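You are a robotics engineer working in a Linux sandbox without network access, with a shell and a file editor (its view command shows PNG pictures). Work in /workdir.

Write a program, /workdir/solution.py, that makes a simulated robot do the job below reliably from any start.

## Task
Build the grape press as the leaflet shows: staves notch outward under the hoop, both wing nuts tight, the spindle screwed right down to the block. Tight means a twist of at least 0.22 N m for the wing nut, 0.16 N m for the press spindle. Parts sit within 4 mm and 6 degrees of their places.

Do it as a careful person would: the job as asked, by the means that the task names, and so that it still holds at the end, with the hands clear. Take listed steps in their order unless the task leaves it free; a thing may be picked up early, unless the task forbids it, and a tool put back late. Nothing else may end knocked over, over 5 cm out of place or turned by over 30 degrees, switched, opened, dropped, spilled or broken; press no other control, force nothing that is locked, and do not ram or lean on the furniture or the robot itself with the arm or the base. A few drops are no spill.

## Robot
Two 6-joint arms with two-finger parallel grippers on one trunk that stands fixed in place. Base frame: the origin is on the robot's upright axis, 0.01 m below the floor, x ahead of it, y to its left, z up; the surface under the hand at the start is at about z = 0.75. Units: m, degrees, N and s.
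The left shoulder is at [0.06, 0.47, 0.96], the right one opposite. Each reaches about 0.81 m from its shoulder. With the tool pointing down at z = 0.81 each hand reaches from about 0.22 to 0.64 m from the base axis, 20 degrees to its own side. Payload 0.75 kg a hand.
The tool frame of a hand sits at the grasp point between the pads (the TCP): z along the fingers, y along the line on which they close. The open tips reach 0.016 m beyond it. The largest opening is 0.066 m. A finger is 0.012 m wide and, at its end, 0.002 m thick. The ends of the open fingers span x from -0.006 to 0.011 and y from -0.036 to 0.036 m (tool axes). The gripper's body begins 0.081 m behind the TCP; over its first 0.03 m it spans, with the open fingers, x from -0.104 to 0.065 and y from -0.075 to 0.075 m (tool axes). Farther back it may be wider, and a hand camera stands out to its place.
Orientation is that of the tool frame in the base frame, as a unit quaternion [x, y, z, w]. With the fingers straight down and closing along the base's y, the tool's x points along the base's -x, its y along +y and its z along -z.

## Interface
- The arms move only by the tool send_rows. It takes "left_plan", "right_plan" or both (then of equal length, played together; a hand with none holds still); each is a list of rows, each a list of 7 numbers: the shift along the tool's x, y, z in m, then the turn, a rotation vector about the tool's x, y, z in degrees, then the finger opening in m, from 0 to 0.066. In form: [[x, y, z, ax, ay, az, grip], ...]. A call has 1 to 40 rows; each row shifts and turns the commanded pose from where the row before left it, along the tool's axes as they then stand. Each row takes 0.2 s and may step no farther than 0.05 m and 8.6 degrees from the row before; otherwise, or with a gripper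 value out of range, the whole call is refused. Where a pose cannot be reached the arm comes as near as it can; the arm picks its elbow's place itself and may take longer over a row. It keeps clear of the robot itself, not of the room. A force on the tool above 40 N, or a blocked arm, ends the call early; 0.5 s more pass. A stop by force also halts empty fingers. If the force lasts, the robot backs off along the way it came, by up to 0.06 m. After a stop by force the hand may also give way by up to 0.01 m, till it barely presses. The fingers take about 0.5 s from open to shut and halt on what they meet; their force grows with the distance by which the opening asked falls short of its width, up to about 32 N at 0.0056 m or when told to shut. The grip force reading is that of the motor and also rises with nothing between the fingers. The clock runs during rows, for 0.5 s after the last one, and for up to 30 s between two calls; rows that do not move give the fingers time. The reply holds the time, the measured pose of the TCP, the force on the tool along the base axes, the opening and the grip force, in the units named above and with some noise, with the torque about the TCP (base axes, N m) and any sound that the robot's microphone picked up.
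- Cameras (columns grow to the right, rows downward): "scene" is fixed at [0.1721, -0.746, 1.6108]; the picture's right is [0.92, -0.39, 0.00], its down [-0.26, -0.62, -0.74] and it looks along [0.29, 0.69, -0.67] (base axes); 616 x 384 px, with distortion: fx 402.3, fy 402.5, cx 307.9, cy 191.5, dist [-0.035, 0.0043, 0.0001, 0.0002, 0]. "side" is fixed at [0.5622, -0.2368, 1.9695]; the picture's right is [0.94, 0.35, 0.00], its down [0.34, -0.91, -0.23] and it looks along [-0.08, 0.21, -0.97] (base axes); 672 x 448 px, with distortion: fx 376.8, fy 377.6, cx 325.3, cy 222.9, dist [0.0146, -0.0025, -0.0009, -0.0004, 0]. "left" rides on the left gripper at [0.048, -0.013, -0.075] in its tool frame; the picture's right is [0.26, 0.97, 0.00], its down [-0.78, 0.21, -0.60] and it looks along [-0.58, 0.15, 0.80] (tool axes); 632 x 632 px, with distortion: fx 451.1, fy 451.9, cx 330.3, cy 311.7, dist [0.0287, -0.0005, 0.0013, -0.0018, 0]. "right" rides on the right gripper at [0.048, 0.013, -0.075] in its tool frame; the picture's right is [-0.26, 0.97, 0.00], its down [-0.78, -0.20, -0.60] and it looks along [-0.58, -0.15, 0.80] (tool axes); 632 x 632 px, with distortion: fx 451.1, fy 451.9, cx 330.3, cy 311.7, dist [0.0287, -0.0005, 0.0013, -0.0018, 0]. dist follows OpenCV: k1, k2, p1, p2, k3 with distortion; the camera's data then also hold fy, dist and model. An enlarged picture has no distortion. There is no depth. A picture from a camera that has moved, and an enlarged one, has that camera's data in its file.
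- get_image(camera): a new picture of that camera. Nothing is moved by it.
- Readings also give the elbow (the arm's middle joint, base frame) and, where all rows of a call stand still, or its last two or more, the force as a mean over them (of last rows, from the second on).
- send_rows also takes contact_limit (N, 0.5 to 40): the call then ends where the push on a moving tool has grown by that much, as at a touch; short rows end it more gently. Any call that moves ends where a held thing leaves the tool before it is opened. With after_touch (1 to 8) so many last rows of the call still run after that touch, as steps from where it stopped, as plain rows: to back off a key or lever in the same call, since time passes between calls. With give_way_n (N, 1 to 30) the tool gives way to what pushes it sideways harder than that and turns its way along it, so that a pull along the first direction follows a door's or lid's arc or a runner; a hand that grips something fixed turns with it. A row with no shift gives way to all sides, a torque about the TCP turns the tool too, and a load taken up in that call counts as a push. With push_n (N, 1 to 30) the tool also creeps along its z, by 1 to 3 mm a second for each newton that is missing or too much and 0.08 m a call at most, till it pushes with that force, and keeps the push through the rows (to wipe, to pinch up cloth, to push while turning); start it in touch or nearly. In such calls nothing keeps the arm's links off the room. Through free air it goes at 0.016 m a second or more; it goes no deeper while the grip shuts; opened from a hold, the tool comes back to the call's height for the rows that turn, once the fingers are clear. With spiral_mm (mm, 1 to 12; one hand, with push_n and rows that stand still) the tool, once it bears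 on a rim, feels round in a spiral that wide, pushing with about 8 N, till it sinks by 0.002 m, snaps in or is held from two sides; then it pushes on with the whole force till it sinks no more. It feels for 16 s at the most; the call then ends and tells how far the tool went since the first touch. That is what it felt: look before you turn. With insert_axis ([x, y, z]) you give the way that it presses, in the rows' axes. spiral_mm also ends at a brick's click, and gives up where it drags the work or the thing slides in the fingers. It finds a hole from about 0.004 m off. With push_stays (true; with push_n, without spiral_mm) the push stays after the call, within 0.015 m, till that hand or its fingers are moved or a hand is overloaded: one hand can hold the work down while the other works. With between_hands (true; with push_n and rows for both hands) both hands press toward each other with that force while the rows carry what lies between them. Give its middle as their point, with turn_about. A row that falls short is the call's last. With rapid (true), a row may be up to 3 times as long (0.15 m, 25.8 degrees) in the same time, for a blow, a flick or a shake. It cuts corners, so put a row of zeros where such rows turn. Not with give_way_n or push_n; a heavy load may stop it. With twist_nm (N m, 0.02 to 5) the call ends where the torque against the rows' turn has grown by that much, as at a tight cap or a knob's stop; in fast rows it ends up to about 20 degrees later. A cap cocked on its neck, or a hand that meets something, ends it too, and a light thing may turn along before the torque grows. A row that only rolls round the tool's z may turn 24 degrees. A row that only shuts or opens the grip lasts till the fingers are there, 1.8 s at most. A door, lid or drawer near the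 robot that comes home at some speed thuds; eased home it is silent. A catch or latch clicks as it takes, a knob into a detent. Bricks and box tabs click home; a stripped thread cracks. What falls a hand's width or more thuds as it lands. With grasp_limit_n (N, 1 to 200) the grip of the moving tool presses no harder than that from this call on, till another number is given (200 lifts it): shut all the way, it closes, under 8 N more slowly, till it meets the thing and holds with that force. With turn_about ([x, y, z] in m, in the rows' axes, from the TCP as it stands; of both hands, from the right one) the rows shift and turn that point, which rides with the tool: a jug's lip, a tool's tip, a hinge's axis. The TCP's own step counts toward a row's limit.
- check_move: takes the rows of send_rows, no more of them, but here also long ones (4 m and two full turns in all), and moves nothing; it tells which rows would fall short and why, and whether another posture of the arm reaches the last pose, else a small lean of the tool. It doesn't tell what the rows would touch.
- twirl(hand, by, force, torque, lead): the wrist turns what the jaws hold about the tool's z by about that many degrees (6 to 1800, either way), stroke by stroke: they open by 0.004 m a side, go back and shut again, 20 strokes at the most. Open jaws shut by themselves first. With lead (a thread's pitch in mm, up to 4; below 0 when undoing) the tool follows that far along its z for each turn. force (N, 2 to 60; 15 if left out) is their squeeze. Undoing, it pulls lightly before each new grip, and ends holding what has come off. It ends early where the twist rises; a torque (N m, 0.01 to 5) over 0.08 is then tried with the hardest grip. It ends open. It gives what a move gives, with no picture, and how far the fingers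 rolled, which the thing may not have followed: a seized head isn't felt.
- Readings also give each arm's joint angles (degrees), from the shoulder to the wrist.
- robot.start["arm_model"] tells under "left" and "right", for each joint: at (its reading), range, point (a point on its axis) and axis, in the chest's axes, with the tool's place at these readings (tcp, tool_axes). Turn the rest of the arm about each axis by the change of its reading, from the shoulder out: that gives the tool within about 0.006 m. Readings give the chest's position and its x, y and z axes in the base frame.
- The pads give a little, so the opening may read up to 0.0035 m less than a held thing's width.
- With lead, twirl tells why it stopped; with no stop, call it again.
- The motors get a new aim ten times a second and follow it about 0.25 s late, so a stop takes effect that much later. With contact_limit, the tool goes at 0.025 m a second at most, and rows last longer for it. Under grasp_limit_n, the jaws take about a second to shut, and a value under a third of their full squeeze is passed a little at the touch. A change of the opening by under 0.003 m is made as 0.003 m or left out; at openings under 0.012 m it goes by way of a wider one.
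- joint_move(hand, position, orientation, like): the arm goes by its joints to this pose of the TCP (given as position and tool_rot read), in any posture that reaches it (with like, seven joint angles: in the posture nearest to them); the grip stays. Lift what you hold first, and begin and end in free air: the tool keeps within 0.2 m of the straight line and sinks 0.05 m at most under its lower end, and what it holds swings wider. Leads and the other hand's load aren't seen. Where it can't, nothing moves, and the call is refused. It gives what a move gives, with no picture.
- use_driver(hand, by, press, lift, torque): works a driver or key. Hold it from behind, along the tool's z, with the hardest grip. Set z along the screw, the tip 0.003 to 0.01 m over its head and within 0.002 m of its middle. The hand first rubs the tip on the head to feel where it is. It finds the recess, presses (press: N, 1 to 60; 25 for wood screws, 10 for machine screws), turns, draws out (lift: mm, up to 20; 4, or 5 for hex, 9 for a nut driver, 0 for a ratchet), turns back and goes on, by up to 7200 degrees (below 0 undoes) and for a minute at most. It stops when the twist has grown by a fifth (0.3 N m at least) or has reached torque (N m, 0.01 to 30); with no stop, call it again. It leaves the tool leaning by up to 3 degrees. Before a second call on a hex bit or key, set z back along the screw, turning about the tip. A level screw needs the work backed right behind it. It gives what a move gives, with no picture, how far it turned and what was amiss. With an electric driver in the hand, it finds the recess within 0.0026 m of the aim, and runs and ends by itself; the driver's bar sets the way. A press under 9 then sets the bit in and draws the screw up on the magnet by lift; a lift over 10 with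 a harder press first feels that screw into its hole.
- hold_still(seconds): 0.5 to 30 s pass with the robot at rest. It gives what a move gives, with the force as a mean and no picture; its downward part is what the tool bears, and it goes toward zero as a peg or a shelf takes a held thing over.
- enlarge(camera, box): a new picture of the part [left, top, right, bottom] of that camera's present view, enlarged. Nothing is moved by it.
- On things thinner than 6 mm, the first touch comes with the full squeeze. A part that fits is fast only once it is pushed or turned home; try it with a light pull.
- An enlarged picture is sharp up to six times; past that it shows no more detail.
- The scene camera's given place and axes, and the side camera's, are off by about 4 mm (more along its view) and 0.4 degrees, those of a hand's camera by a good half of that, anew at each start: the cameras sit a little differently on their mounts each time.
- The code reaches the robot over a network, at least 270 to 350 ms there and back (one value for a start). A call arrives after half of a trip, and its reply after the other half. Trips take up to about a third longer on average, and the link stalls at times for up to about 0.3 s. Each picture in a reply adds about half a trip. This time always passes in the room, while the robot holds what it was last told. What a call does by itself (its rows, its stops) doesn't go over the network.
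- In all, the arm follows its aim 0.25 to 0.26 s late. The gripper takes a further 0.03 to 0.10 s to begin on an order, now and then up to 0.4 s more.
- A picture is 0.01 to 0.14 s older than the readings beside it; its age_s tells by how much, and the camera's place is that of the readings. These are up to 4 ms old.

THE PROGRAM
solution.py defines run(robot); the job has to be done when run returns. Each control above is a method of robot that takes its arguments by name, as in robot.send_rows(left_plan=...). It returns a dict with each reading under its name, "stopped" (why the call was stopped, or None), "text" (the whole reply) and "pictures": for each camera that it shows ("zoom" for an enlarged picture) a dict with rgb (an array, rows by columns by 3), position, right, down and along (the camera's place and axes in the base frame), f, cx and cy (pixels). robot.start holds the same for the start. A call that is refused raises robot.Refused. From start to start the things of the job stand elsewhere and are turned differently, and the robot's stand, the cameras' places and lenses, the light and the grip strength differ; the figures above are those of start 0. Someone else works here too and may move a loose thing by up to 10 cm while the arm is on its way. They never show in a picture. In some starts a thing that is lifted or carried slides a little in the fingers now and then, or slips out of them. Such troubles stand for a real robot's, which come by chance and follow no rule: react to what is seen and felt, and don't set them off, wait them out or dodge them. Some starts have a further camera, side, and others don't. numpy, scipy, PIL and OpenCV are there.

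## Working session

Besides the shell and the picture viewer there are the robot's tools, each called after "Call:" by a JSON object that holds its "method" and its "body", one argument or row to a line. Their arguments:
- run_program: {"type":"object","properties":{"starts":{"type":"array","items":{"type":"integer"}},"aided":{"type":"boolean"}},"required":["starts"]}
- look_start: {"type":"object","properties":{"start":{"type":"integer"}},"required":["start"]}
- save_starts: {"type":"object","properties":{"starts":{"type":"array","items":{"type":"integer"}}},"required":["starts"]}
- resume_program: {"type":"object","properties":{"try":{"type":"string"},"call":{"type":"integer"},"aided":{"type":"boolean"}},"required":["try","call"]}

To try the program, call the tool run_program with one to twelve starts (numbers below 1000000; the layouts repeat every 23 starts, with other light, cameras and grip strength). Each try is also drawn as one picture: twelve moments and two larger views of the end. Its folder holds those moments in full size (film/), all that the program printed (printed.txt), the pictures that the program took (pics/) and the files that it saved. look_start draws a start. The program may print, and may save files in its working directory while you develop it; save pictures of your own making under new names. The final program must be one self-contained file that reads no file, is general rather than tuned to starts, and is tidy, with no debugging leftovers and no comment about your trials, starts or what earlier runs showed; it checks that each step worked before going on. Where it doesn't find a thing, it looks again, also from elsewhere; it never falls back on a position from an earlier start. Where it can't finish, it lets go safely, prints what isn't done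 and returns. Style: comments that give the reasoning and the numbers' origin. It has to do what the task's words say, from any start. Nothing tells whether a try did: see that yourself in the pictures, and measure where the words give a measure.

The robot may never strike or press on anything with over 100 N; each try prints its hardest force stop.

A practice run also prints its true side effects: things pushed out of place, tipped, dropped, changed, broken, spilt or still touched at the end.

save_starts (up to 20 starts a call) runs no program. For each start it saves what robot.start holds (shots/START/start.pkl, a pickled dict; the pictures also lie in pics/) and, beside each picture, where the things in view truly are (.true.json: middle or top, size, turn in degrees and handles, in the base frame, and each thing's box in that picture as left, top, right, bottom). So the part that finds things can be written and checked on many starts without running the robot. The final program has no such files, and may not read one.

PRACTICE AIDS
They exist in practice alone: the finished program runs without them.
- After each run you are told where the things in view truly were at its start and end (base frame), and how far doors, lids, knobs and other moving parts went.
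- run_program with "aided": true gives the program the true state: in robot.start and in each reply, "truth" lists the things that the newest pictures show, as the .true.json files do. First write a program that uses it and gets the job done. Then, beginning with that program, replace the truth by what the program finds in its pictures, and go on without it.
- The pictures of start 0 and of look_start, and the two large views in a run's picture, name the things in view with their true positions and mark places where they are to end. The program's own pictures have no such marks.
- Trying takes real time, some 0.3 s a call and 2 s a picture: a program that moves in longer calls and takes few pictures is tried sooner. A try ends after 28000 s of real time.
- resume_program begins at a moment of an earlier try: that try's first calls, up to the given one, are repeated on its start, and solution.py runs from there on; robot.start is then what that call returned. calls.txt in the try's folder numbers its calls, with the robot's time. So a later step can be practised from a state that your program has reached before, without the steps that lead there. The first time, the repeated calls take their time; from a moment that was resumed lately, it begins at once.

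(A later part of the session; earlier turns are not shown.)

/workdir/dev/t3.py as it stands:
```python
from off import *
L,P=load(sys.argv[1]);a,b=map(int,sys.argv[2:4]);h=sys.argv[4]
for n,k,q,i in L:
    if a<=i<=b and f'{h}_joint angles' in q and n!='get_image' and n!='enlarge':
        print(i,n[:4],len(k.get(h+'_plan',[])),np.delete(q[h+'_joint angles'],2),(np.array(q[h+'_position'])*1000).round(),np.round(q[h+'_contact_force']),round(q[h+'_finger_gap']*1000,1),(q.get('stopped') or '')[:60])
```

```bash
cd /workdir; cat dev/x1.py dev/sum.sh dev/tr.sh; cat dev/t1.py; cat dev/off.py
```

```text
QUIET|={'vanished','likeliest','recognise','find_leaflet','<genexpr>','<listcomp>','calibrate','find_base'}
def tr(name,p):
    c=[t for t in STATE['truth'] if t['name']==name]
    if c:
        t=min(c,key=lambda t:norm(np.array(t['centre'])*1000-p));return t['centre'],t['yaw'],t['tilt'],t['foot_top_z']
    return ''
def wrapm(cls,name,before=None,after=None):
    f=getattr(cls,name)
    def g(s,*a,**k):
        n=STATE['n']
        if before: before(s,*a,**k)
        r=f(s,*a,**k)
        if after: after(r,STATE['n']-n,s,*a,**k)
        return r
    setattr(cls,name,g)
def rel(job,pose):
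    p=inv(job.scene.base.pose)@pose;return np.r_[place_of(p),lean(p),heading(p[:3,0])]
wrapm(Arm,'settle',after=lambda r,n,s,tool,point=TIP,*a,**k:say('   settle',round(r,1),n,-s.error(tool,point),'q',s.joints))
wrapm(Arm,'grip',after=lambda r,n,s,o,**k:say('   grip',round(o,1),'gap',round(s.gap,1)))
wrapm(Handler,'lower',after=lambda r,n,s,arm,pose,b:say('   lower',untwist(inv(pose)@arm.tool@arm.in_hand)))
_misfit=misfit
def misfit(*a):
    r=_misfit(*a);sys._getframe(1).f_code.co_name!='sits' and say('   misfit',r);return r
wrapm(Handler,'take',before=lambda s,th,c:say('TAKE',th.kind.name,c.arm.name,c.width,'swivel',round(heading((c.start@inv(th.pose))[:3,0])),apply(c.grasp,TIP),'tilt',round(180-float(lean(th.pose@c.grasp))),'cost',round(c.cost,1),'final',c.final,'at',rel(s,th.pose),tr(th.kind.name,th.middle)))
wrapm(Handler,'put',before=lambda s,arm,seat,d:say('PUT',arm.held.kind.name,rel(s,seat),'gap',round(arm.gap,1)),after=lambda r,n,s,*a:say('put',r,n))
wrapm(Handler,'leave',before=lambda s,arm,*a:STATE.update(th=arm.held),after=lambda r,n,s,*a,**k:say('LEFT',rel(s,STATE['th'].pose)))
wrapm(Handler,'inspect',after=lambda r,n,s,arm,th,near:say('inspected',th.kind.name,rel(s,th.pose)))
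wrapm(Scene,'way_in',after=lambda r,n,s,arm:len(r) and say('SLIDE',len(r),arm.burden(arm.joints,arm.held.kind.kg),arm.burden(r[-1],arm.held.kind.kg)))
def _stock(r,n,s,lost=None,*a,**k):
    say('STOCK',n,f'cpu {time.process_time():.0f}')
    for t in s.scene.things[1:] if not lost else s.scene.things[-1:]: say('  FOUND' if lost else '     ',t.kind.name,rel(s,t.pose),tr(t.kind.name,t.middle) if lost else '')
def _far(s,fallen=False):
    if fallen and HASTY: raise Trouble('dev: not found nearby')
wrapm(Lookout,'take_stock',before=_far,after=_stock)
wrapm(Lookout,'find_again',before=lambda s,lost,seats:(say('LOST',lost.kind.name,rel(s,lost.pose),[l.split()[-1] for l in traceback.format_exc().split('\n') if ', in ' in l and ', in g' not in l][1:]),print('lost',lost.kind.name,STATE['n'])),after=_stock)
wrapm(Turner,'check_thread',after=lambda r,n,s,arm,th:say('  thread',rel(s,th.pose),'lag',round(r)))
wrapm(Turner,'swing',after=lambda r,n,s,arm,th,angle,**k:say('  swing',arm.name,angle,*[a for a in k if k[a]],r,'gap',round(arm.gap,1),'tq',arm.torque))
wrapm(Turner,'best_stroke',after=lambda r,n,*a:say('  stroke',r[0].name,np.array(r[1]),r[2]))
wrapm(Turner,'start_nut',after=lambda r,n,*a:say('START NUT',r,n))
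import fcntl,ctypes,resource
_search=Lookout.search
def search(s,*a):
    with open(f'/tmp/lock{os.getpid()%2}','w') as f:
        fcntl.flock(f,fcntl.LOCK_EX);r=_search(s,*a)
        for v in a[0]: v.edges,v.maps,v.telling=None,{},v.free
        ctypes.CDLL('libc.so.6').malloc_trim(0);say('searched',r,'MB',resource.getrusage(0).ru_maxrss//1024);return r
Lookout.search=search
wrapm(Handler,'put_aside',before=lambda s,a:say('ASIDE',a.held.kind.name))
_install=Builder.install
def install(s,kind,goals,*a,**k):
    if kind is not STAVE and any(t.kind is kind and t.seat is not None and norm(place_of(t.seat)-place_of(goals[0]))<20 for t in s.scene.things): return
    r=_install(s,kind,goals,*a,**k);save(s,kind.name)
    if STOP==kind.name: raise Trouble('dev stop')
    return r
Builder.install=install
_look=Builder.look_around
def look_around(s):
    if RESUME: restore(s,f'/workdir/runs/{RESUME}.pkl');STATE['n']+=1
    else: _look(s);save(s,'found')
Builder.look_around=look_around
_run=run
@guarded
def run(robot):
    global RESUME
    if robot.start['clock']>1:
        import glob
        for f in sorted(glob.glob('/workdir/runs/*/ck_*.pkl')):
            c=os.path.dirname(f)+'/calls.txt'
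            if os.path.exists(c) and f"\n{f.split('_')[-1][:-4]} {robot.start['clock']:.1f} s" in open(c).read(): RESUME=f[14:-4]
        print('resume',RESUME,robot.start['clock']);assert RESUME
        robot.start=dict(robot.start,pictures=pickle.load(open(f'/workdir/runs/{RESUME.split("/")[0]}/first.pkl','rb')),**{k:v for k,v in robot.hold_still(seconds=.5).items() if k!='pictures'})
    pickle.dump(dict(robot.start['pictures']),open('first.pkl','wb'))
    _run(robot)
RESUME=STOP=None;HASTY=True
_likeliest=likeliest
def likeliest(v,kind,*a,**k):
    r=_likeliest(v,kind,*a,**k);say('likeliest',kind.name,len(v),place_of(r[0]),round(r[1].support,2));return r
wrapm(Lookout,'calibrate',after=lambda r,n,s,arm:say('CALIB',arm.name,len(arm.sightings),arm.calibrate(),arm.faults))

# practice drops: the fingers open for a moment at a random row of a carry
DROP={};SKIP=False;RNG=np.random.default_rng(os.getpid())
def _plan_drop(s,th,c):
    k=th.kind.name.split()[-1];STATE['drop']=None
    if RNG.random()<DROP.get(k,0) and STATE.get('dropped',0)<(1 if th.kind is STAVE else DROPS): STATE['drop']=4 if RNG.random()<DROP.get('low',.3) else int(RNG.integers(8,DROP.get('rows',60)));STATE['arm']=c.arm
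wrapm(Handler,'take',before=_plan_drop)
wrapm(Handler,'lower',before=lambda *a:STATE.update(drop=None))
def _send_rows(s,**k):
    f=Rec.__getattr__(s,'send_rows');a=STATE.get('arm');key=a and a.name+'_plan'
    if STATE.get('drop') is not None and a.held and key in k:
        n=STATE['drop'];STATE['drop']-=len(k[key])
        if STATE['drop']<=0:
            STATE.update(drop=None,dropped=STATE['dropped']+1);say('DROP');rows=[list(r) for r in k[key][:min(n+2,35)]]+[[0]*7 for _ in range(5)]
            for r in rows[max(n-1,0):-3]: r[6]=min(a.gap/1000+.008,.066)
            r=f(**{key:rows});r['stopped']='dev drop';return r
    return f(**k)
Rec.send_rows=_send_rows
_install2=Builder.install
def install2(s,kind,goals,*a,**kw):
    STATE['dropped']=0
    try: _install2(s,kind,goals,*a,**kw)
    except Trouble as e:
        if not SKIP or kind is BEAM or 'dev stop' in str(e): raise
        say('GAVE UP',e);print('gave up',STATE['n'],e);save(s,'gave up');s.clear_hands()
        if not s.scene.missing(kind): s.scene.unseated(kind)[-1].seat=goals[np.argmin(a[1])] if kind is STAVE else np.eye(4)
        elif kind is STAVE: s.scene.things.append(Thing(STAVE,shift([0,0,0]),goals[np.argmin(a[1])]))
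        for k in STOCK: STOCK[k]-=s.scene.missing(k)
Builder.install=install2
def pack(v): return dict(call=v.call,pose=v.pose.copy(),free=cv2.imencode('.png',v.free)[1])
wrapm(View,'__init__',after=lambda r,n,s,p:setattr(s,'call',STATE['n']))
def _dump(s,views,points):
    if len(s.scene.things)>2: pickle.dump(dict(views=[pack(v) for v in views],points=points,things=[(t.kind.name,t.pose,t.seat) for t in s.scene.things]),open(f"sv_{STATE['n']}.pkl",'wb'))
wrapm(Lookout,'search',before=lambda s,v,c,f:_dump(s,v,c))
wrapm(Lookout,'find_askew',before=lambda s,k,p,v:_dump(s,v,[place_of(p[-1])]))
wrapm(Scene,'plan_shove',after=lambda r,n,s,th:say('SHOVE',th.kind.name,r[0].name,r[1],apply(inv(s.base.pose)@r[2][[0,-1]],TIP).round().tolist()))
NOSCREW=False;DROPS=1
_screw=Turner.screw_down
Turner.screw_down=lambda s,th:None if NOSCREW else _screw(s,th)
_survey=Lookout.survey
def survey(s,points,aside,cameras):
    if aside==-160 and any(t.seat is not None for t in s.scene.things) and SKIP: raise Trouble('dev: not found on the table')
    return _survey(s,points,aside,cameras)
Lookout.survey=survey
NOSIDE=0
def _noside(r,n,s,robot):
    if RNG.random()<NOSIDE: s.fixed=['scene'];say('NOSIDE');print('no side camera')
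wrapm(Lookout,'__init__',after=_noside)
_stand=Builder.stand_staves
Builder.stand_staves=lambda s:_stand(s) if s.scene.unseated(STAVE) else None
#!/bin/bash
/workdir/dev/tr.sh $1 ${2:-0} ${3:-99999} 200 | grep -E "TAKE|put |LOST|FOUND|SLIDE|DROP|GAVE|ASIDE|END|START|!" | sed -E '/FOUND/!s/\(\[.*//; s/oak stave/st/; s/send_rows stopped in//; s/; the comm.*//; s/ \(the readings.*//; s/TAKE //; s/(\.[0-9]{2})[0-9]+/\1/g' | cut -c1-130 | awk '/put True/{printf " >%s", $4; next} /passed its limit/{printf " F";next} {printf "\n%s", $0}'; echo
#!/bin/bash
# trace of a run from call $2 to $3, compact
awk -v a=${2:-0} -v b=${3:-99999} '{n=substr($1,2)+0; if($1!~/^\[/ || (n>=a && n<=b)) print}' /workdir/runs/$1/trace.txt | sed -E 's/ sd \[[^]]*\]//; s/ [0-9]+s\]/]/; s/ +/ /g; s/\[ /[/g; s/ \]/]/g' | cut -c1-${4:-170}
from off import *
r=Run('064_start79',496);j=job_of(r);s=j.scene
for a in j.arms: a.joints=PARKED+0.
for t in s.things: print(t.kind.name,apply(inv(s.base.pose),t.middle).round(),t.seat is not None)
th=s.unseated(STAVE)[0];print(place_of(inv(s.base.pose)@s.unseated(LEAFLET)[0].pose),apply(inv(s.base.pose)@th.pose,[[0,0,0],[0,0,95]]),s.base.pose[:3,3])
others=s.others(th)
for z in (8,30,50,70,88):
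  for y in(-10,10):
    p=apply(th.pose,[0,y,z]);p[2]=s.table+14
    for arm in j.arms:
        way,tilt,roll=grid(np.arange(0,360,7.5),np.arange(-60,76,5),np.arange(-90,91,30))
        tools=aimed(p,way,tilt)@yaw(roll,TIP);c=strain(arm.solve(tools));c[arm.lowest(tools)<s.table+6]=np.inf
        ok=[(c[k].round(1),way[k],tilt[k],roll[k]) for k in np.argsort(c)[:min(np.isfinite(c).sum(),500)] if s.obstacle_cost(arm,0,tools[k],others)<5]
        print(z,y,arm.name,np.isfinite(c).sum(),len(ok),np.array(ok[:3]).tolist())
"offline helpers"
import sys,pickle,glob,os,time,json
sys.path.insert(0,'/workdir/dev')
from core import *
import core
from mont import mont
np.set_printoptions(suppress=True,linewidth=200,precision=2)
def draw(v,bodies,others=(),k=1,col=(0,255,0),im=None):
    if im is None:
        im=v.rgb.copy();im[v.free==0,2]|=96;im=cv2.resize(im,None,fx=k,fy=k,interpolation=cv2.INTER_CUBIC)
    if len(bodies):
        p,n=v.outline(bodies,others,4/k)
        for u in (v.project(p)+.5)*k-.5: im[int(round(u[1])),int(round(u[0]))]=col
    return im
def load(run):
    "list of (call, kwargs, state, picture)"
    run='/workdir/runs/'+run
    L=pickle.load(open(run+'/log.pkl','rb'));fs=sorted((f for f in glob.glob(run+'/pics/*.png') if not os.path.basename(f).startswith('000')),key=lambda f:int(os.path.basename(f).split('_')[0]))
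    P=[];last={}
    if L[0][2]['clock']>1: fs=fs[len(L[0][2]['pictures']):]
    for n,k,q,i in L:
        last.update(q)
        for c,p in q.get('pictures',{}).items():
            if n=='start': continue
            p.update(file=fs[len(P)] if len(P)<len(fs) else None,cam=k['camera'],zoom=c=='zoom',state=dict(last),call=i);P.append(p)
    return L,P
def pic(p): return {**p,'rgb':cv2.imread(p['file'])[...,::-1].copy()}
class Fake:
    def __init__(s,start): s.start=start
    def get_image(s,camera): return {'pictures':{camera:pic(s.p)}}
def handview(arm,p):
    arm.robot=Fake(None);arm.robot.p=p;arm.read(p['state']);return arm.look()
class Run:
    "views of a run with the calibration of one of its checkpoints"
    def __init__(s,run,ck=None):
        s.L,s.P=load(run);cks=sorted(glob.glob(f'/workdir/runs/{run}/ck_*.pkl'),key=lambda f:int(f.split('_')[-1][:-4]))
        s.ck=pickle.load(open(cks[-1] if ck is None else f'/workdir/runs/{ck}.pkl' if isinstance(ck,str) else f'/workdir/runs/{run}/ck_{ck}.pkl','rb'))
        st=pickle.load(open('/workdir/shots/0/start.pkl','rb'));s.arms={h:Arm(Fake(st),h) for h in('left','right')}
        for a,x in zip(s.arms.values(),s.ck['arms']): a.faults=x['faults'];a.mount=x['mount'];a.sightings=x['sightings']
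        s.base=s.ck['things'][0]['pose'];s.truth=s.L[0][2].get('truth')
    def view(s,call):
        p=[p for p in s.P if p['call']==call][0]
        if p['cam'] in s.arms and not p['zoom']: return handview(s.arms[p['cam']],p)
        v=View(pic(p));v.pose=s.ck['job']['fixes'][p['cam']]@v.pose;return v
def show(ims,cols=3,w=640,out='/tmp/m.png'):
    ims=[cv2.resize(i,(w,int(i.shape[0]*w/i.shape[1])),interpolation=cv2.INTER_AREA) if i.shape[1]!=w else i for i in ims];rows=[]
    for k in range(0,len(ims),cols):
        r=ims[k:k+cols];h=max(i.shape[0] for i in r);row=np.zeros((h,w*cols,3),np.uint8)
        for j,i in enumerate(r): row[:i.shape[0],j*w:j*w+w]=i
        rows.append(row)
    cv2.imwrite(out,np.vstack(rows)[...,::-1])
def fitparams(make,p,views,reaches=(8,5,3,2,2),sd=None):
    "make(p,k) -> (bodies,others) for view k; Gauss-Newton on edges, by finite differences of nearest edge"
    p=np.array(p,float);p0=p.copy();sd=np.full(len(p),20.) if sd is None else np.array(sd,float)
    def ends(b): return np.concatenate([m.edges[:,:2]@q[:3,:3].T+q[:3,3] for m,q in b])
    for reach in reaches:
        Js=[];os_=[];cs=[]
        for k,v in enumerate(views):
            b,o=make(p,k);pts,n=v.outline(b,o,5)
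            if not len(pts): continue
            off,c=v.match(pts,n,reach);E=ends(b);d=E[:,1]-E[:,0]
            t=np.clip(((pts[:,None]-E[:,0])*d).sum(2)/((d*d).sum(1)+1e-9),0,1);e=norm(E[:,0]+t[...,None]*d-pts[:,None],axis=2).argmin(1);t=t[np.arange(len(e)),e][:,None]
            J=[]
            for i in range(len(p)):
                E2=ends(make(p+np.eye(len(p))[i]*.05,k)[0]);J.append(((v.project(E2[e,0]*(1-t)+E2[e,1]*t)-v.project(E[e,0]*(1-t)+E[e,1]*t))*n).sum(1)/.05)
            Js.append(np.array(J).T);os_.append(off);cs.append(c)
        J,off,c=map(np.concatenate,(Js,os_,cs));s=np.zeros(len(p))
        for _ in range(6):
            m=off-J@s;W=J.T*c/(1+(4*m/reach)**2);s=np.linalg.solve(W@J+np.diag(1/sd**2),W@off-(p-p0)/sd**2)
        p=p+s
    print('sup',np.mean(c*(abs(m)<1)).round(2),'p',p,'sd',np.sqrt(np.diag(inv(W@J+np.diag(1/sd**2)))));return p
KINDS={k.name:k for k in vars(core).values() if isinstance(k,Kind)}
def survey_of(run):
    V=[]
    for d in pickle.load(open(f'/workdir/runs/{run}/views.pkl','rb')):
        v=View.__new__(View);v.__dict__.update(d);v.open=v.telling=v.free;v.edges=None;v.maps={};v.image=np.log(cv2.GaussianBlur(np.float32(v.rgb),(0,0),.8)+60);V.append(v)
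    r=Run(run);T=[Thing(k,shift([t['centre'][0]*1000,t['centre'][1]*1000,r.base[2,3]])@yaw(t['yaw']+(90 if k in(HOOP,BEAM) else 0))@k.rests[0]) for t in r.truth for k in [KINDS.get(t['name'])] if k and k.pinches]
    for a in r.arms.values(): a.joints=PARKED+[0,1.,.2,0,0,0]
    for v in V[:-12]: v.blockers=r.arms['left'].bodies()+r.arms['right'].bodies()
    return V,r,T
def things_of(r): return [Thing(KINDS[t['kind']],t['pose'],t['seat']) for t in r.ck['things']]
def file_of(r,call): return [p['file'] for p in r.P if p['call']==call][0]
def job_of(r):
    j=Builder.__new__(Builder);j.arms=list(r.arms.values());T=things_of(r);j.scene=Scene(j.arms,T[0]);j.scene.things=T;j.__dict__.update(r.ck['job']);return j
def survey_job(run,call,r=None):
    "job and views of the survey that ended at a call"
    r=r or Run(run);d=pickle.load(open(f'/workdir/runs/{run}/sv_{call}.pkl','rb'));j=job_of(r)
    T=[Thing(KINDS[n],p,s) for n,p,s in d['things']];j.scene=Scene(j.arms,T[0]);j.scene.things=T;V=[]
    for x in d['views']:
        p=[p for p in r.P if p['call']==x['call']][0];v=View(pic(p));v.pose=x['pose'];v.free=v.open=v.telling=cv2.imdecode(x['free'],0);v.cam=p['cam'];v.call=x['call']
        if p['zoom']:
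            for a in j.arms: a.read(p['state'])
            v.blockers+=j.arms[0].bodies()+j.arms[1].bodies()
        V.append(v)
    truth=[]
    for n,k,q,i in r.L:
        if d['views'][0]['call']<=i<=call:
            for t in q.get('truth') or []:
                if not any(u['name']==t['name'] and norm(np.subtract(u['centre'],t['centre']))<.004 for u in truth): truth.append(t)
    return j,V,truth,d['points']
def unknown(j,truth):
    return [t for t in truth if t['name'] in KINDS and KINDS[t['name']].pinches and not any(h.kind.name==t['name'] and norm(h.middle-np.array(t['centre'])*1000)<22 for h in j.scene.things)]
```

```bash
cd /workdir; sed -n 265,325p src/p3_arm.py; sed -n 1,20p src/p5_find.py; cat src/p7_screw.py
```

```text
    def error(self, tool, point):
        """What the tool lacks to a pose: the shift of a point of it, and the turn, in base axes."""
        return np.r_[apply(tool, point) - apply(self.tool, point), untwist(tool @ inv(self.tool))[3:]]

    def nudge(self, tool, point, slack):
        """Joint readings that put a point of the tool over its place, within slack in height and angle.

        Shoulder and elbow stick and jerk, so they are left alone where waist and wrist can do it.
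        """
        slopes = np.array([self.error(pose, point) for pose in self.frames(self.joints + 0.1 * np.eye(6))[5]]) / 0.1
        weights, error = np.array([20, 20, 1 / slack[0]] + [1 / slack[1]] * 3), self.error(tool, point)
        for moving in ([0, 3, 4, 5], [0, 1, 3, 4, 5]):
            step = np.zeros(6)
            step[moving] = np.linalg.lstsq((slopes[moving] * weights).T, error * weights, rcond=None)[0]
            if norm((error - step @ slopes) * weights) < 1 and abs(step).max() < 3:
                return self.joints + step
        return self.solve(tool)

    def settle(self, tool, point=TIP, within=(1, 2, 1)):
        """Nudge the tool to a pose till a point of it is within so much sideways, in height and in angle.

        Gives how far off that point stays.
        """
        misses = []
        for _ in range(8):
            error = self.error(tool, point)
            misses.append(norm(error * [1, 1, 1, 4, 4, 4]))
            blocked = len(misses) > 2 and misses[-1] > max(10, 0.7 * misses[-3])
            if blocked or np.less([norm(error[:2]), abs(error[2]), norm(error[3:])], within).all():
                break
            self.travel(self.line(self.tool, tool, 10) if misses[-1] > 10 else
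                        [self.nudge(tool, point, 0.7 * np.array(within[1:]))])
        return norm(self.error(tool, point)[:3])

    def grip(self, opening, **limits):
        self.send([self.command] * 2, opening, **limits)

    def jump(self, joints):
        """Go by the joints, which also makes the commanded pose known."""
        self.command = self.nominal(joints)
        self.read(self.robot.joint_move(hand=self.name, position=(place_of(self.command) / 1000).tolist(),
                                        orientation=Rotation.from_matrix(self.command[:3, :3]).as_quat().tolist(),
                                        like=np.insert(joints, 2, 0).tolist()))


def in_reach(joints, give=0):
    """give: by how much the limits may be passed; the wrist still keeps bent."""
    return ((joints > LOWEST - give) & (joints < HIGHEST + give / 2)).all(-1) & (joints[..., 4] > 3)


def sweep(stops, arm):
    """Joint readings from stop to stop, about a row apart, starting and ending gently."""
    fine = np.concatenate([np.linspace(a, b, 30) for a, b in zip(stops, stops[1:])])
    poses = arm.nominal(fine)
    steps = untwist(inv(poses[:-1]) @ poses[1:])
    rows = np.r_[0, np.cumsum(np.maximum(norm(steps[:, :3], axis=1) / 42, norm(steps[:, 3:], axis=1) / 8) + 1e-9)]
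    count = int(rows[-1] + 2.4)
    pace = np.minimum(1, np.minimum(np.arange(count) + 1, count - np.arange(count)) / 2.5)
    marks = np.cumsum(pace) / pace.sum() * rows[-1]
    return np.array([np.interp(marks, rows, joint) for joint in fine.T]).T


# ---------------------------------------------------------------------------------------------
# Finding the press, calibrating the arms on it, and finding the parts
# ---------------------------------------------------------------------------------------------

SEEN, FAINT, PLAIN = 0.33, 0.42, 0.58  # supports: of a thing where it is expected, and of one found anew
LOPSIDED = 0.05  # by about this much, a true fit's support is less in its weakest direction
# Pictures of these places, with y counted from the press, cover what the arms can reach of the table.
PATCHES = [(x, side * y, 0) for side in (-1, 1) for x, y in ((300, 160), (500, 210), (700, 210),
                                                             (700, 450), (500, 450), (300, 450))]


def level(pose, height):
    return shift([*place_of(pose)[:2], height]) @ yaw(heading(pose[:3, 0]))


class Lookout:
    """Builds the scene from pictures and keeps it up to date."""



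# ---------------------------------------------------------------------------------------------
# Turning threads
# ---------------------------------------------------------------------------------------------

# pitch: mm a turn. end: the height at which it gets tight. opening: lets the fingers pass round it.
# holds, the firmest first: (heading of the closing line on the thing, how far off that may be,
# height on its axis, how far the fingertips go past that point).
Thread = namedtuple('Thread', 'pitch end opening holds')
THREADS = {NUT: Thread(1.5, COLLAR_TOP + BEAM_THICK, 58, [(78, 34, 10, 3), (0, 15, 17, 8)]),
           SPINDLE: Thread(2, TRAY_TOP + PLATE_THICK + BLOCK_HIGH, WIDE_OPEN, [(0, 90, 78, 6)])}
WAYS, TILTS = np.meshgrid(np.arange(0, -360, -5), np.arange(-70, 71, 5))
# The tool as for aimed(), with its fingertips by bite past a height on the thread's axis.
Stance = namedtuple('Stance', 'way tilt height bite')


def stance_tools(thing, stances):
    way, tilt, height, bite = np.moveaxis(np.array(stances, float), -1, 0)
    return aimed(place_of(thing.pose) + np.multiply.outer(height, Z), way, tilt) @ shift(np.multiply.outer(bite, Z))


def evenly(path, step):
    """The postures of a fine path between which no joint goes much farther than step."""
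    gone = np.r_[0, np.cumsum(abs(np.diff(path, axis=0)).max(1))]
    return path[np.searchsorted(gone, np.linspace(0, gone[-1], int(gone[-1] / step) + 2)[1:] - 1e-9)]


class Turner(Handler):
    """Screws wing nuts and the spindle down."""

    def swings(self, arm, thing, tools, bearable=3):
        """For tools that stand 5 degrees apart along their rows, how far the hand can swing on from each."""
        joints = arm.solve(tools)
        free = (strain(joints) < bearable) & (arm.burden(joints, 0) < LIFTABLE)
        if free.any():
            hand = arm.hand(THREADS[thing.kind].opening)
            free[free] = room(apply(tools[free], hand), self.scene.others(thing), slack_of(hand)).min(0) > 1
        return 5 * np.cumprod([np.roll(free, -k, -1) for k in range(37)], 0)[1:].sum(0)

    def best_stroke(self, thing, arm_now, stance_now, firm):
        """The arm, the stance to start from and the angle of the longest stroke on a thing as it stands."""
        best, holds = (0, None, None, 0), THREADS[thing.kind].holds
        for arm, hold in itertools.product(self.arms, holds):
            line, leeway, height, bite = hold
            stances = np.stack(np.broadcast_arrays(WAYS, TILTS, height, bite), -1)
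            angles = self.swings(arm, thing, stance_tools(thing, stances))
            askew = wrap(WAYS + 90 - heading(thing.pose[:3, 0]) - line, 180)
            worth = 100 + angles - 8 * abs(askew) / leeway - abs(TILTS - 30) / 10
            if firm and hold is holds[0]:  # a finger meets a wing 23 degrees past the middle of the hold
                worth += 200 * (angles > askew + 45)
            worth *= (angles > 0) * (abs(askew) <= leeway) * (1 if arm is arm_now else 0.8)
            if stance_now:
                worth *= np.where(abs(TILTS - stance_now.tilt) < 20, 1, 0.9)
            k = np.unravel_index(worth.argmax(), worth.shape)
            if worth[k] > best[0]:
                best = worth[k], arm, Stance(*stances[k]), angles[k]
        if not best[0]:
            raise Trouble(f'no hand can swing round the {thing.kind.name}')
        return best[1:]

    def check_thread(self, arm, thing):
        """See how high a thing is on its thread and how it is turned; gives by how much it lags what was thought."""
        period = thing.kind.period
        for look in lambda: [arm.look()], lambda: self.close_views(arm, thing):
            pose, fit = likeliest(look(), thing.kind, thing.pose @ yaw(np.arange(4) * period / 4),
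                                  [0, 0, 3, 0, 0, period / 8], [0.4, 0.4, 2, 0.2, 0.2, 90], self.scene.bodies(thing), 2)
            if fit.support > SEEN:
                lag = heading(pose[:3, 0]) - heading(thing.pose[:3, 0])
                thing.pose = level(pose, pose[2, 3])
                return wrap(lag - 15, period) + 15
        raise Lost(thing)

    def swing(self, arm, thing, angle, piece=180, press=0):
        """Turn what the hand holds clockwise and down along its thread, piece by piece.

        Ends early, with True, once the fingers are prised 3 mm apart.
        """
        angles, start, least = np.arange(angle + 1.0), arm.tool, arm.gap
        moves = shift(np.outer(-angles / 360 * THREADS[thing.kind].pitch, Z)) @ yaw(-angles, place_of(thing.pose))
        path = arm.solve(moves @ start)
        for first in range(0, angle, piece):
            if not arm.follow(evenly(path[first:first + piece + 1], 5), press=press) or abs(arm.gap - least) > 3:
                break
            least = min(least, arm.gap)
        gone = -heading((arm.tool @ inv(start))[:3, 0])
        thing.pose = moves[abs(wrap(angles - gone)).argmin()] @ thing.pose
        return arm.gap > least + 3

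    def take_stance(self, thing, arm, stance, old):
        """Bring the open fingers round a thing for a stroke, by swinging back from an old stance if that can be done."""
        opening, path = THREADS[thing.kind].opening, None
        if old and abs(old.tilt - stance.tilt) < 20:
            now = old._replace(way=stance.way - 120 + wrap(heading(arm.tool[:3, 1]) - 90 - stance.way + 120))
            path = arm.solve(stance_tools(thing, np.linspace(now, stance, 90)))
        if path is None or not in_reach(path, 6).all():
            self.go(arm, above(stance_tools(thing, stance), 25), opening)
        else:
            arm.travel(evenly(path, 7), opening)
        arm.settle(stance_tools(thing, stance), within=(2, 2, 3))

    def screw_down(self, thing):
        """Turn a thing down its thread till it is tight. The torque reading is too rough to tell, but the grip does.

        A wing prises fingers that squeeze with 23 N or more apart by 0.3 mm a degree, which takes 0.4 N m.
        Where there is no wing, the fingers slip round at about 0.3 N m. Both are more than the task asks.
        """
        thread, arm, stance, slips = THREADS[thing.kind], None, None, 0
        for _ in range(120):
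            old_arm, old = arm, stance
            arm, stance, angle = self.best_stroke(thing, arm, stance, slips > 0)
            self.take_stance(thing, arm, stance, old if arm is old_arm else None)
            lag = self.check_thread(arm, thing)
            left = thing.pose[2, 3] - self.scene.table - thread.end
            if left < 1.5 and lag > 18:
                slips += 1
            elif thing.kind is SPINDLE:
                slips = 0
            if slips == (4 if thing.kind is NUT else 2):
                break
            if thing.kind is NUT and abs(lag) > 10:  # the wings stand otherwise than the stance was chosen for
                continue
            arm.settle(stance_tools(thing, stance), within=(2, 2, 3))
            arm.grip(0)
            if thing.kind is NUT and left < 2 and arm.gap < 35:
                if self.swing(arm, thing, angle, piece=8):
                    break
            else:  # short strokes keep slipping fingers on the thing; a light push helps the thread to catch
                short = slips or (thing.kind is SPINDLE and left < 0)
                self.swing(arm, thing, min(angle, 30) if short else angle, press=2 * (left > 9.5))
            arm.grip(thread.opening)
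        else:
            raise Trouble(f'the {thing.kind.name} does not get tight')
        self.release(arm, thing, WIDE_OPEN)
        self.check_thread(arm, thing)
        if thing.pose[2, 3] - self.scene.table > thread.end + 2:
            raise Trouble(f'the {thing.kind.name} sticks before it is down')

    def start_nut(self, arm, seat):
        """Set the held nut on its stud and give it a first stroke. False if it won't catch."""
        nut, mouth = arm.held, above(seat, NUT_LEAD_IN)
        for _ in range(4):
            self.hover(arm, mouth, 9)
            self.bring(arm, mouth, 2, (0.6, 1.2, 1))
            self.lower(arm, above(mouth, -1), 4)
            arm.follow([arm.joints], press=2)
            nut.pose = level(mouth, (arm.tool @ arm.in_hand)[2, 3])
            self.swing(arm, nut, self.swings(arm, nut, yaw(WAYS[0], place_of(mouth)) @ arm.tool, 6)[0], press=2)
            self.check_hold(arm)
            if (misfit(NUT, nut.pose, seat)[:3] < [2, 1.3, 5]).all():
                return True
        return False
```

```bash
cd /workdir; dev/sum.sh 064_start80 700 | tail -30; echo; dev/sum.sh 064_start78 | tail -30
```

```text
 >18
[720] st left 8.0 swivel 0 [-3. 6. 88.5] tilt 45 cost 3.6 final True at [47. 339.5 -1.7 0.1 179.4]  >69
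[805] iron hoop left 4.1 swivel 0 [-42.7 42.7 7.5] tilt 31 cost 10.7 final False at [179.2 335.8 1.4 0.5 79.] 
[832] iron hoop right 7.8 swivel 0 [-72. 0. 7.] tilt 30 cost 0.3 final True at [-204.4 38.8 0.9 0.2 116.7]  >20
[869] pressing block right 45.6 swivel 0 [-0. 0. 68.] tilt 37 cost 0.5 final True at [61.1 -193.7 0.2 0.1 -5.9]  >11
[900] press beam right 32 swivel 0 [-0. -0. 20.5] tilt 45 cost 25.5 final True at [163.8 -228.2 0.1 0.1 3.4] 
[907] SLIDE 1 4.06 3.97 F F
[913] !  row 7 (right hand): the held thing left the tool
[913] LOST press beam [136.9 -234.3 47.3 0.7 3.8] ['fetch', 'take', 'travel', 'follow', 'send']
[924] FOUND press beam [144.1 -232. 0. 0.2 15.1] ([0.72, -0.25, 0.75], -72.0, 0, [0.74, 0.76])
[927] press beam right 32 swivel 0 [-0. -0. 20.5] tilt 38 cost 17.6 final True at [144.5 -231.7 -0.7 0.2 15.2]  F F F F F F F F F F F F F F
[951] ASIDE press beam F F F F F F
[957] ASIDE press beam F F
[959] END real 1751 cpu 201


[89] pressing plate right 24 swivel 0 [0. 0. 28.] tilt 37 cost 0.4 final True at [-173.8 -95.6 0.4 0.2 -3.1]  >10
[119] st right 34.2 swivel 0 [-1.5 -0. 74.] tilt 68 cost 8.0 final True at [-182. 113.2 0.4 0.2 -105.3]  >16
[150] LOST st [0. -49.9 35.9 2.1 -89.4] []
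[161] FOUND st [-0.2 -55.2 35.8 0.2 -89.8] ([0.51, -0.06, 0.82], -86.0, 0, [0.77, 0.87])
[166] st left 8.0 swivel 0 [-3. -6. 88.5] tilt 37 cost 10.4 final True at [87.1 460.2 -0.4 0.3 -14.1]  >20
[203] st left 13.6 swivel 0 [-0.4 -9. 73.] tilt 30 cost 12.4 final False at [43.5 213.4 0.8 0.2 179.5] 
[225] st right 34.2 swivel 0 [-4.3 0. 89.] tilt 53 cost 2.1 final True at [-163.5 101.6 0.4 0.3 100.]  >14
[257] st left 34.2 swivel 0 [-4.3 0. 89.] tilt 45 cost 7.2 final True at [-39.6 445.9 0.7 0.2 -73.3]  >20
[294] st left 8.0 swivel 0 [-3. 0. 88.5] tilt 22 cost 14.8 final True at [-179. 221.2 -0.4 0.2 113.5]  F F F F F F F F F F >42 F
[353] st left 34.2 swivel 0 [-4.3 0. 89.] tilt 30 cost 0.4 final True at [45.2 277.2 0.4 0.1 -178.7]  >25
[397] st left 8.0 swivel 0 [-3. 6. 88.5] tilt 38 cost 0.7 final True at [45.9 339.9 -1.1 0.1 179.3]  >31
[447] st left 8.0 swivel 0 [-3. -6. 88.5] tilt 37 cost 0.7 final True at [-44.3 343. -0.1 0.2 179.8]  >18
[483] iron hoop left 7.8 swivel 0 [72. 0. 7.] tilt 38 cost 4.5 final True at [172.9 345.8 1. 0.3 -177.8]  >19
[520] pressing block right 45.6 swivel 0 [0. 0. 68.] tilt 30 cost 0.4 final True at [86.2 -247.3 -0.6 0.1 -1.6]  >10
[548] press beam right 32 swivel 0 [0. -0. 20.5] tilt 53 cost 13.9 final True at [227.8 -378.3 -0.2 0.2 111.] 
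[556] SLIDE 5 3.99 3.63 >11
[578] wing nut right 19.4 swivel 0 [0. 0. 7.] tilt 45 cost 3.5 final True at [-81.1 -188.3 1. 0.1 45.3] 
[606] START NUT True 18
[751] wing nut right 19.4 swivel 0 [0. 0. 7.] tilt 30 cost 11.1 final False at [-138.2 -304.4 0.7 0.1 118.3] 
[774] wing nut left 19.4 swivel 0 [0. 0. 7.] tilt 38 cost 0.8 final True at [-165.9 10.2 0.5 0.2 -3.7] 
[803] !  row 5 (left hand): the held thing left the tool
[803] LOST wing nut [-0.8 104.7 230. 0.5 -93.5] ['start_nut', 'hover', 'drive', 'travel', 'follow', 'send']
[814] FOUND wing nut [0.1 105.4 190.5 1.4 69.7] ([0.51, 0.09, 0.94], 72.0, 0, [0.93, 0.95])
[966] press spindle right 52.6 swivel 0 [-0. 0. 77.] tilt 27 cost 5.6 final True at [-48.2 -252.8 5.4 73.6 23.1]  >15
[1154] END real 2531 cpu 230
```

```bash
cd /workdir; dev/tr.sh 064_start80 897 960 190; timeout 60 dev/py t3.py 064_start80 900 945 right | cut -c1-200
```

```text
[897] LEFT [-0.9 1.5 65.7 0.5 -29.6]
[897] CKPT pressing block real 1640 cpu 197
[900] inspected press beam [163.8 -228.2 0.1 0.1 3.4]
[900] TAKE press beam right 32 swivel 0 [-0. -0. 20.5] tilt 45 cost 25.5 final True at [163.8 -228.2 0.1 0.1 3.4] ([0.74, -0.252, 0.755], -83.0, 0, [0.744, 0.766])
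[902] settle 0.7 1 [0.1 -0. 0.7 0.1 -0.4 -0.1] q [16.3 58.2 56.7 11.7 19.7 168.]
[903] check_place sup 0.80 n 360 [-0.2 -1. -0. -0.2 0.2 -0.1]
[904] settle 1.7 1 [-1.3 1. 0.5 0.3 -0.4 0.1] q [16.3 61.1 56.4 13.2 17.4 166.3]
[905] check_place sup 0.79 n 420 [0.2 0.5 -0. -0. 0. -0.]
[906] settle 0.5 1 [0.2 -0.2 0.3 0.1 -0.6 -0.3] q [16.4 61.4 55.9 11.4 17.3 168.3]
[907] grip 0 gap 31.4
[907] SLIDE 1 4.063588262963768 3.9727614736073686
[909] ! send_rows stopped in row 7 (right hand): the force on the tool passed its limit at 40 N (the readings are from after the stop); the commanded pose is now the measured one
[911] ! send_rows stopped in row 5 (right hand): the force on the tool passed its limit at 40 N (the readings are from after the stop); the commanded pose is now the measured one
[913] ! send_rows stopped in row 7 (right hand): the held thing left the tool; the commanded pose is now the measured one
[913] LOST press beam [136.9 -234.3 47.3 0.7 3.8] ['fetch', 'take', 'travel', 'follow', 'send']
[924] searched True MB 474
[924] STOCK 11 cpu 200
[924] FOUND press beam [144.1 -232. 0. 0.2 15.1] ([0.721, -0.256, 0.755], -72.0, 0, [0.744, 0.766])
[927] inspected press beam [144.5 -231.7 -0.7 0.2 15.2]
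[927] TAKE press beam right 32 swivel 0 [-0. -0. 20.5] tilt 38 cost 17.6 final True at [144.5 -231.7 -0.7 0.2 15.2] ([0.721, -0.256, 0.755], -72.0, 0, [0.744, 0.766])
[929] settle 3.3 1 [1.5 -0.3 2.9 0.4 -0.8 -0.4] q [13.9 58.5 51.4 21.8 34.5 -30.8]
[930] check_place sup 0.88 n 385 [-0.6 -0.1 1.1 -0.1 0.4 0.1]
[931] settle 0.2 1 [0. -0.2 -0. -0.1 -0.1 -0.1] q [14. 61.8 50. 22.2 33.9 -31.7]
[932] check_place sup 0.84 n 433 [1. 0.5 -0.8 0.3 -0.5 0.1]
[935] settle 0.9 3 [0.7 0.3 0.5 -0.2 0.4 0.] q [14. 62.3 49. 22.3 34.3 -31.8]
[936] grip 0 gap 31.4
[937] ! send_rows stopped in row 5 (right hand): the force on the tool passed its limit at 40 N (the readings are from after the stop); the commanded pose is now the measured one
[938] ! send_rows stopped in row 5 (right hand): the force on the tool passed its limit at 40 N (the readings are from after the stop); the commanded pose is now the measured one
[939] ! send_rows stopped in row 11 (right hand): the force on the tool passed its limit at 40 N (the readings are from after the stop); the commanded pose is now the measured one
[940] ! send_rows stopped in row 4 (right hand): the force on the tool passed its limit at 40 N (the readings are from after the stop); the commanded pose is now the measured one
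[941] ! send_rows stopped in row 7 (right hand): the force on the tool passed its limit at 40 N (the readings are from after the stop); the commanded pose is now the measured one
[942] ! send_rows stopped in row 4 (right hand): the force on the tool passed its limit at 40 N (the readings are from after the stop); the commanded pose is now the measured one
[943] ! send_rows stopped in row 7 (right hand): the force on the tool passed its limit at 40 N (the readings are from after the stop); the commanded pose is now the measured one
[944] ! send_rows stopped in row 5 (right hand): the force on the tool passed its limit at 40 N (the readings are from after the stop); the commanded pose is now the measured one
[945] check_hold sup 0.83 n 402 [0. -0.2 -0.3 0.6 -3.3 0.8]
[945] check_hold sup 0.84 n 404 [0. -0.2 -0.3 0.7 -3.2 0.9]
[945] PUT press beam [0. 0. 165.3 0. 0.] gap 31.4
[946] ! send_rows stopped in row 5 (right hand): the force on the tool passed its limit at 40 N (the readings are from after the stop); the commanded pose is now the measured one
[947] ! send_rows stopped in row 5 (right hand): the force on the tool passed its limit at 40 N (the readings are from after the stop); the commanded pose is now the measured one
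[948] ! send_rows stopped in row 7 (right hand): the force on the tool passed its limit at 40 N (the readings are from after the stop); the commanded pose is now the measured one
[949] ! send_rows stopped in row 9 (right hand): the force on the tool passed its limit at 40 N (the readings are from after the stop); the commanded pose is now the measured one
[950] ! send_rows stopped in row 4 (right hand): the force on the tool passed its limit at 40 N (the readings are from after the stop); the commanded pose is now the measured one
[951] ! send_rows stopped in row 4 (right hand): the force on the tool passed its limit at 40 N (the readings are from after the stop); the commanded pose is now the measured one
[951] ASIDE press beam
[952] ! send_rows stopped in row 4 (right hand): the force on the tool passed its limit at 40 N (the readings are from after the stop); the commanded pose is now the measured one
[953] ! send_rows stopped in row 10 (right hand): the force on the tool passed its limit at 40 N (the readings are from after the stop); the commanded pose is now the measured one
[954] ! send_rows stopped in row 3 (right hand): the force on the tool passed its limit at 40 N (the readings are from after the stop); the commanded pose is now the measured one
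[955] ! send_rows stopped in row 7 (right hand): the force on the tool passed its limit at 40 N (the readings are from after the stop); the commanded pose is now the measured one
[956] ! send_rows stopped in row 4 (right hand): the force on the tool passed its limit at 40 N (the readings are from after the stop); the commanded pose is now the measured one
[957] ! send_rows stopped in row 3 (right hand): the force on the tool passed its limit at 40 N (the readings are from after the stop); the commanded pose is now the measured one
[957] ASIDE press beam
[958] ! send_rows stopped in row 6 (right hand): the force on the tool passed its limit at 40 N (the readings are from after the stop); the commanded pose is now the measured one
[959] ! send_rows stopped in row 7 (right hand): the force on the tool passed its limit at 40 N (the readings are from after the stop); the commanded pose is now the measured one
[959] END real 1751 cpu 201
901 send 28 [ 16.3  58.   56.7  11.6  20.9 167.7] [ 727. -260.  802.] [-24.  -8.   6.] 45.6 
902 send 2 [ 16.3  58.2  56.7  11.7  19.7 168. ] [ 729. -260.  802.] [-5. -2.  6.] 45.6 
904 send 5 [ 16.3  61.1  56.4  13.2  17.4 166.3] [ 728. -260.  775.] [-24.  -5.   9.] 45.6 
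906 send 2 [ 16.4  61.4  55.9  11.4  17.3 168.3] [ 729. -261.  774.] [-25.  -7.   9.] 45.7 
907 send 2 [ 16.4  61.5  55.9  11.3  17.1 168.6] [ 730. -261.  774.] [-23.  -7.   9.] 31.4 
908 send 6 [ 16.4  58.8  61.4  13.9  14.1 166. ] [ 719. -264.  775.] [ 26.   5. -16.] 31.4 
909 send 14 [ 16.4  58.4  61.8  14.1  15.3 165.5] [ 715. -264.  775.] [ 9.  3. -2.] 31.4 stopped in row 7 (right hand): the force on the tool passed 
910 send 6 [ 16.4  56.6  65.3  16.   13.3 163.7] [ 709. -266.  777.] [ 22.   5. -16.] 31.4 
911 send 11 [ 16.4  56.3  65.6  13.8  14.3 165.8] [ 705. -268.  775.] [-3. -1. -0.] 31.4 stopped in row 5 (right hand): the force on the tool passed 
912 send 6 [ 16.5  54.5  68.9  14.3  12.2 164.8] [ 699. -270.  778.] [ 28.   7. -15.] 31.4 
913 send 11 [ 16.4  50.1  69.5  13.9  14.3 165.4] [ 703. -268.  821.] [7. 3. 0.] 0.0 stopped in row 7 (right hand): the held thing left the tool;
914 send 34 [-24.7 -35.4 104.9   0.7  79.8   0.1] [ 295. -576. 1172.] [10. -2.  9.] 0.0 
915 join 0 [-64.7 -54.3 134.8   0.   70.5  -0.3] [ 138. -636. 1058.] [ 5. -4.  9.] 0.0 
917 send 33 [  28.8    6.6   91.6  -28.9   46.1 -133.6] [ 540. -286. 1064.] [-14.  -9.  -5.] 65.8 
919 send 29 [-24.9 -35.2 104.9   0.3  80.2  -0.6] [ 294. -578. 1171.] [10. -2. 10.] 65.8 
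920 join 0 [-64.5 -54.3 134.7  -0.3  70.6   0.1] [ 138. -637. 1059.] [ 5. -5.  9.] 65.8 
921 send 19 [33.1 15.7 71.2 -6.9 80.6 35.7] [ 476. -227. 1055.] [-17. -13. -10.] 65.8 
923 send 23 [ -7.1  10.5  81.3  41.5  54.9 123.3] [ 593. -428. 1109.] [20. -3.  5.] 65.8 
925 send 27 [ 11.   29.3  71.9  11.4  61.3 -28.6] [ 597. -331.  947.] [-23.  -5.  -4.] 65.8 
928 send 9 [ 13.9  58.3  51.4  20.9  36.3 -30.5] [ 713. -265.  808.] [-27.  -6.   5.] 45.7 
929 send 2 [ 13.9  58.5  51.4  21.8  34.5 -30.8] [ 718. -263.  809.] [-2. -1.  6.] 45.7 
931 send 5 [ 14.   61.8  50.   22.2  33.9 -31.7] [ 716. -263.  780.] [-29.  -8.   5.] 45.7 
933 send 2 [ 14.   62.1  49.5  22.9  33.9 -32.3] [ 717. -262.  780.] [-19.  -5.   6.] 45.8 
934 send 2 [ 14.   62.1  49.   21.9  34.4 -31.4] [ 718. -263.  782.] [-31.  -7.   5.] 45.7 
935 send 2 [ 14.   62.3  49.   22.3  34.3 -31.8] [ 718. -262.  780.] [-21.  -4.   6.] 45.8 
936 send 2 [ 13.9  62.3  49.   22.5  34.3 -32. ] [ 718. -263.  780.] [-16.  -3.   6.] 31.4 
937 send 15 [ 13.9  62.2  49.1  22.4  34.8 -32.1] [ 717. -262.  780.] [19.  4. -0.] 31.4 stopped in row 5 (right hand): the force on the tool passed 
938 send 9 [ 13.9  61.9  49.8  22.8  34.6 -32.6] [ 715. -262.  780.] [-6. -2.  1.] 31.4 stopped in row 5 (right hand): the force on the tool passed 
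939 send 15 [ 14.   61.8  49.   21.2  37.  -31.3] [ 711. -263.  781.] [20.  5. -1.] 31.4 stopped in row 11 (right hand): the force on the tool passed
940 send 9 [ 13.9  61.4  50.   21.5  36.3 -31.6] [ 710. -264.  781.] [-4. -2.  0.] 31.4 stopped in row 4 (right hand): the force on the tool passed 
941 send 14 [ 13.9  61.4  49.7  20.9  37.2 -30.9] [ 710. -265.  781.] [17.  3. -2.] 31.4 stopped in row 7 (right hand): the force on the tool passed 
942 send 9 [ 13.8  60.8  51.   21.4  36.5 -31.3] [ 708. -266.  781.] [-17.  -4.   1.] 31.4 stopped in row 4 (right hand): the force on the tool passed 
943 send 14 [ 13.7  60.7  50.6  21.1  37.7 -30.9] [ 706. -267.  781.] [-0. -1. -1.] 31.4 stopped in row 7 (right hand): the force on the tool passed 
944 send 9 [ 13.7  60.3  51.8  21.8  36.9 -31.4] [ 705. -267.  782.] [15.  3. -1.] 31.4 stopped in row 5 (right hand): the force on the tool passed 
```

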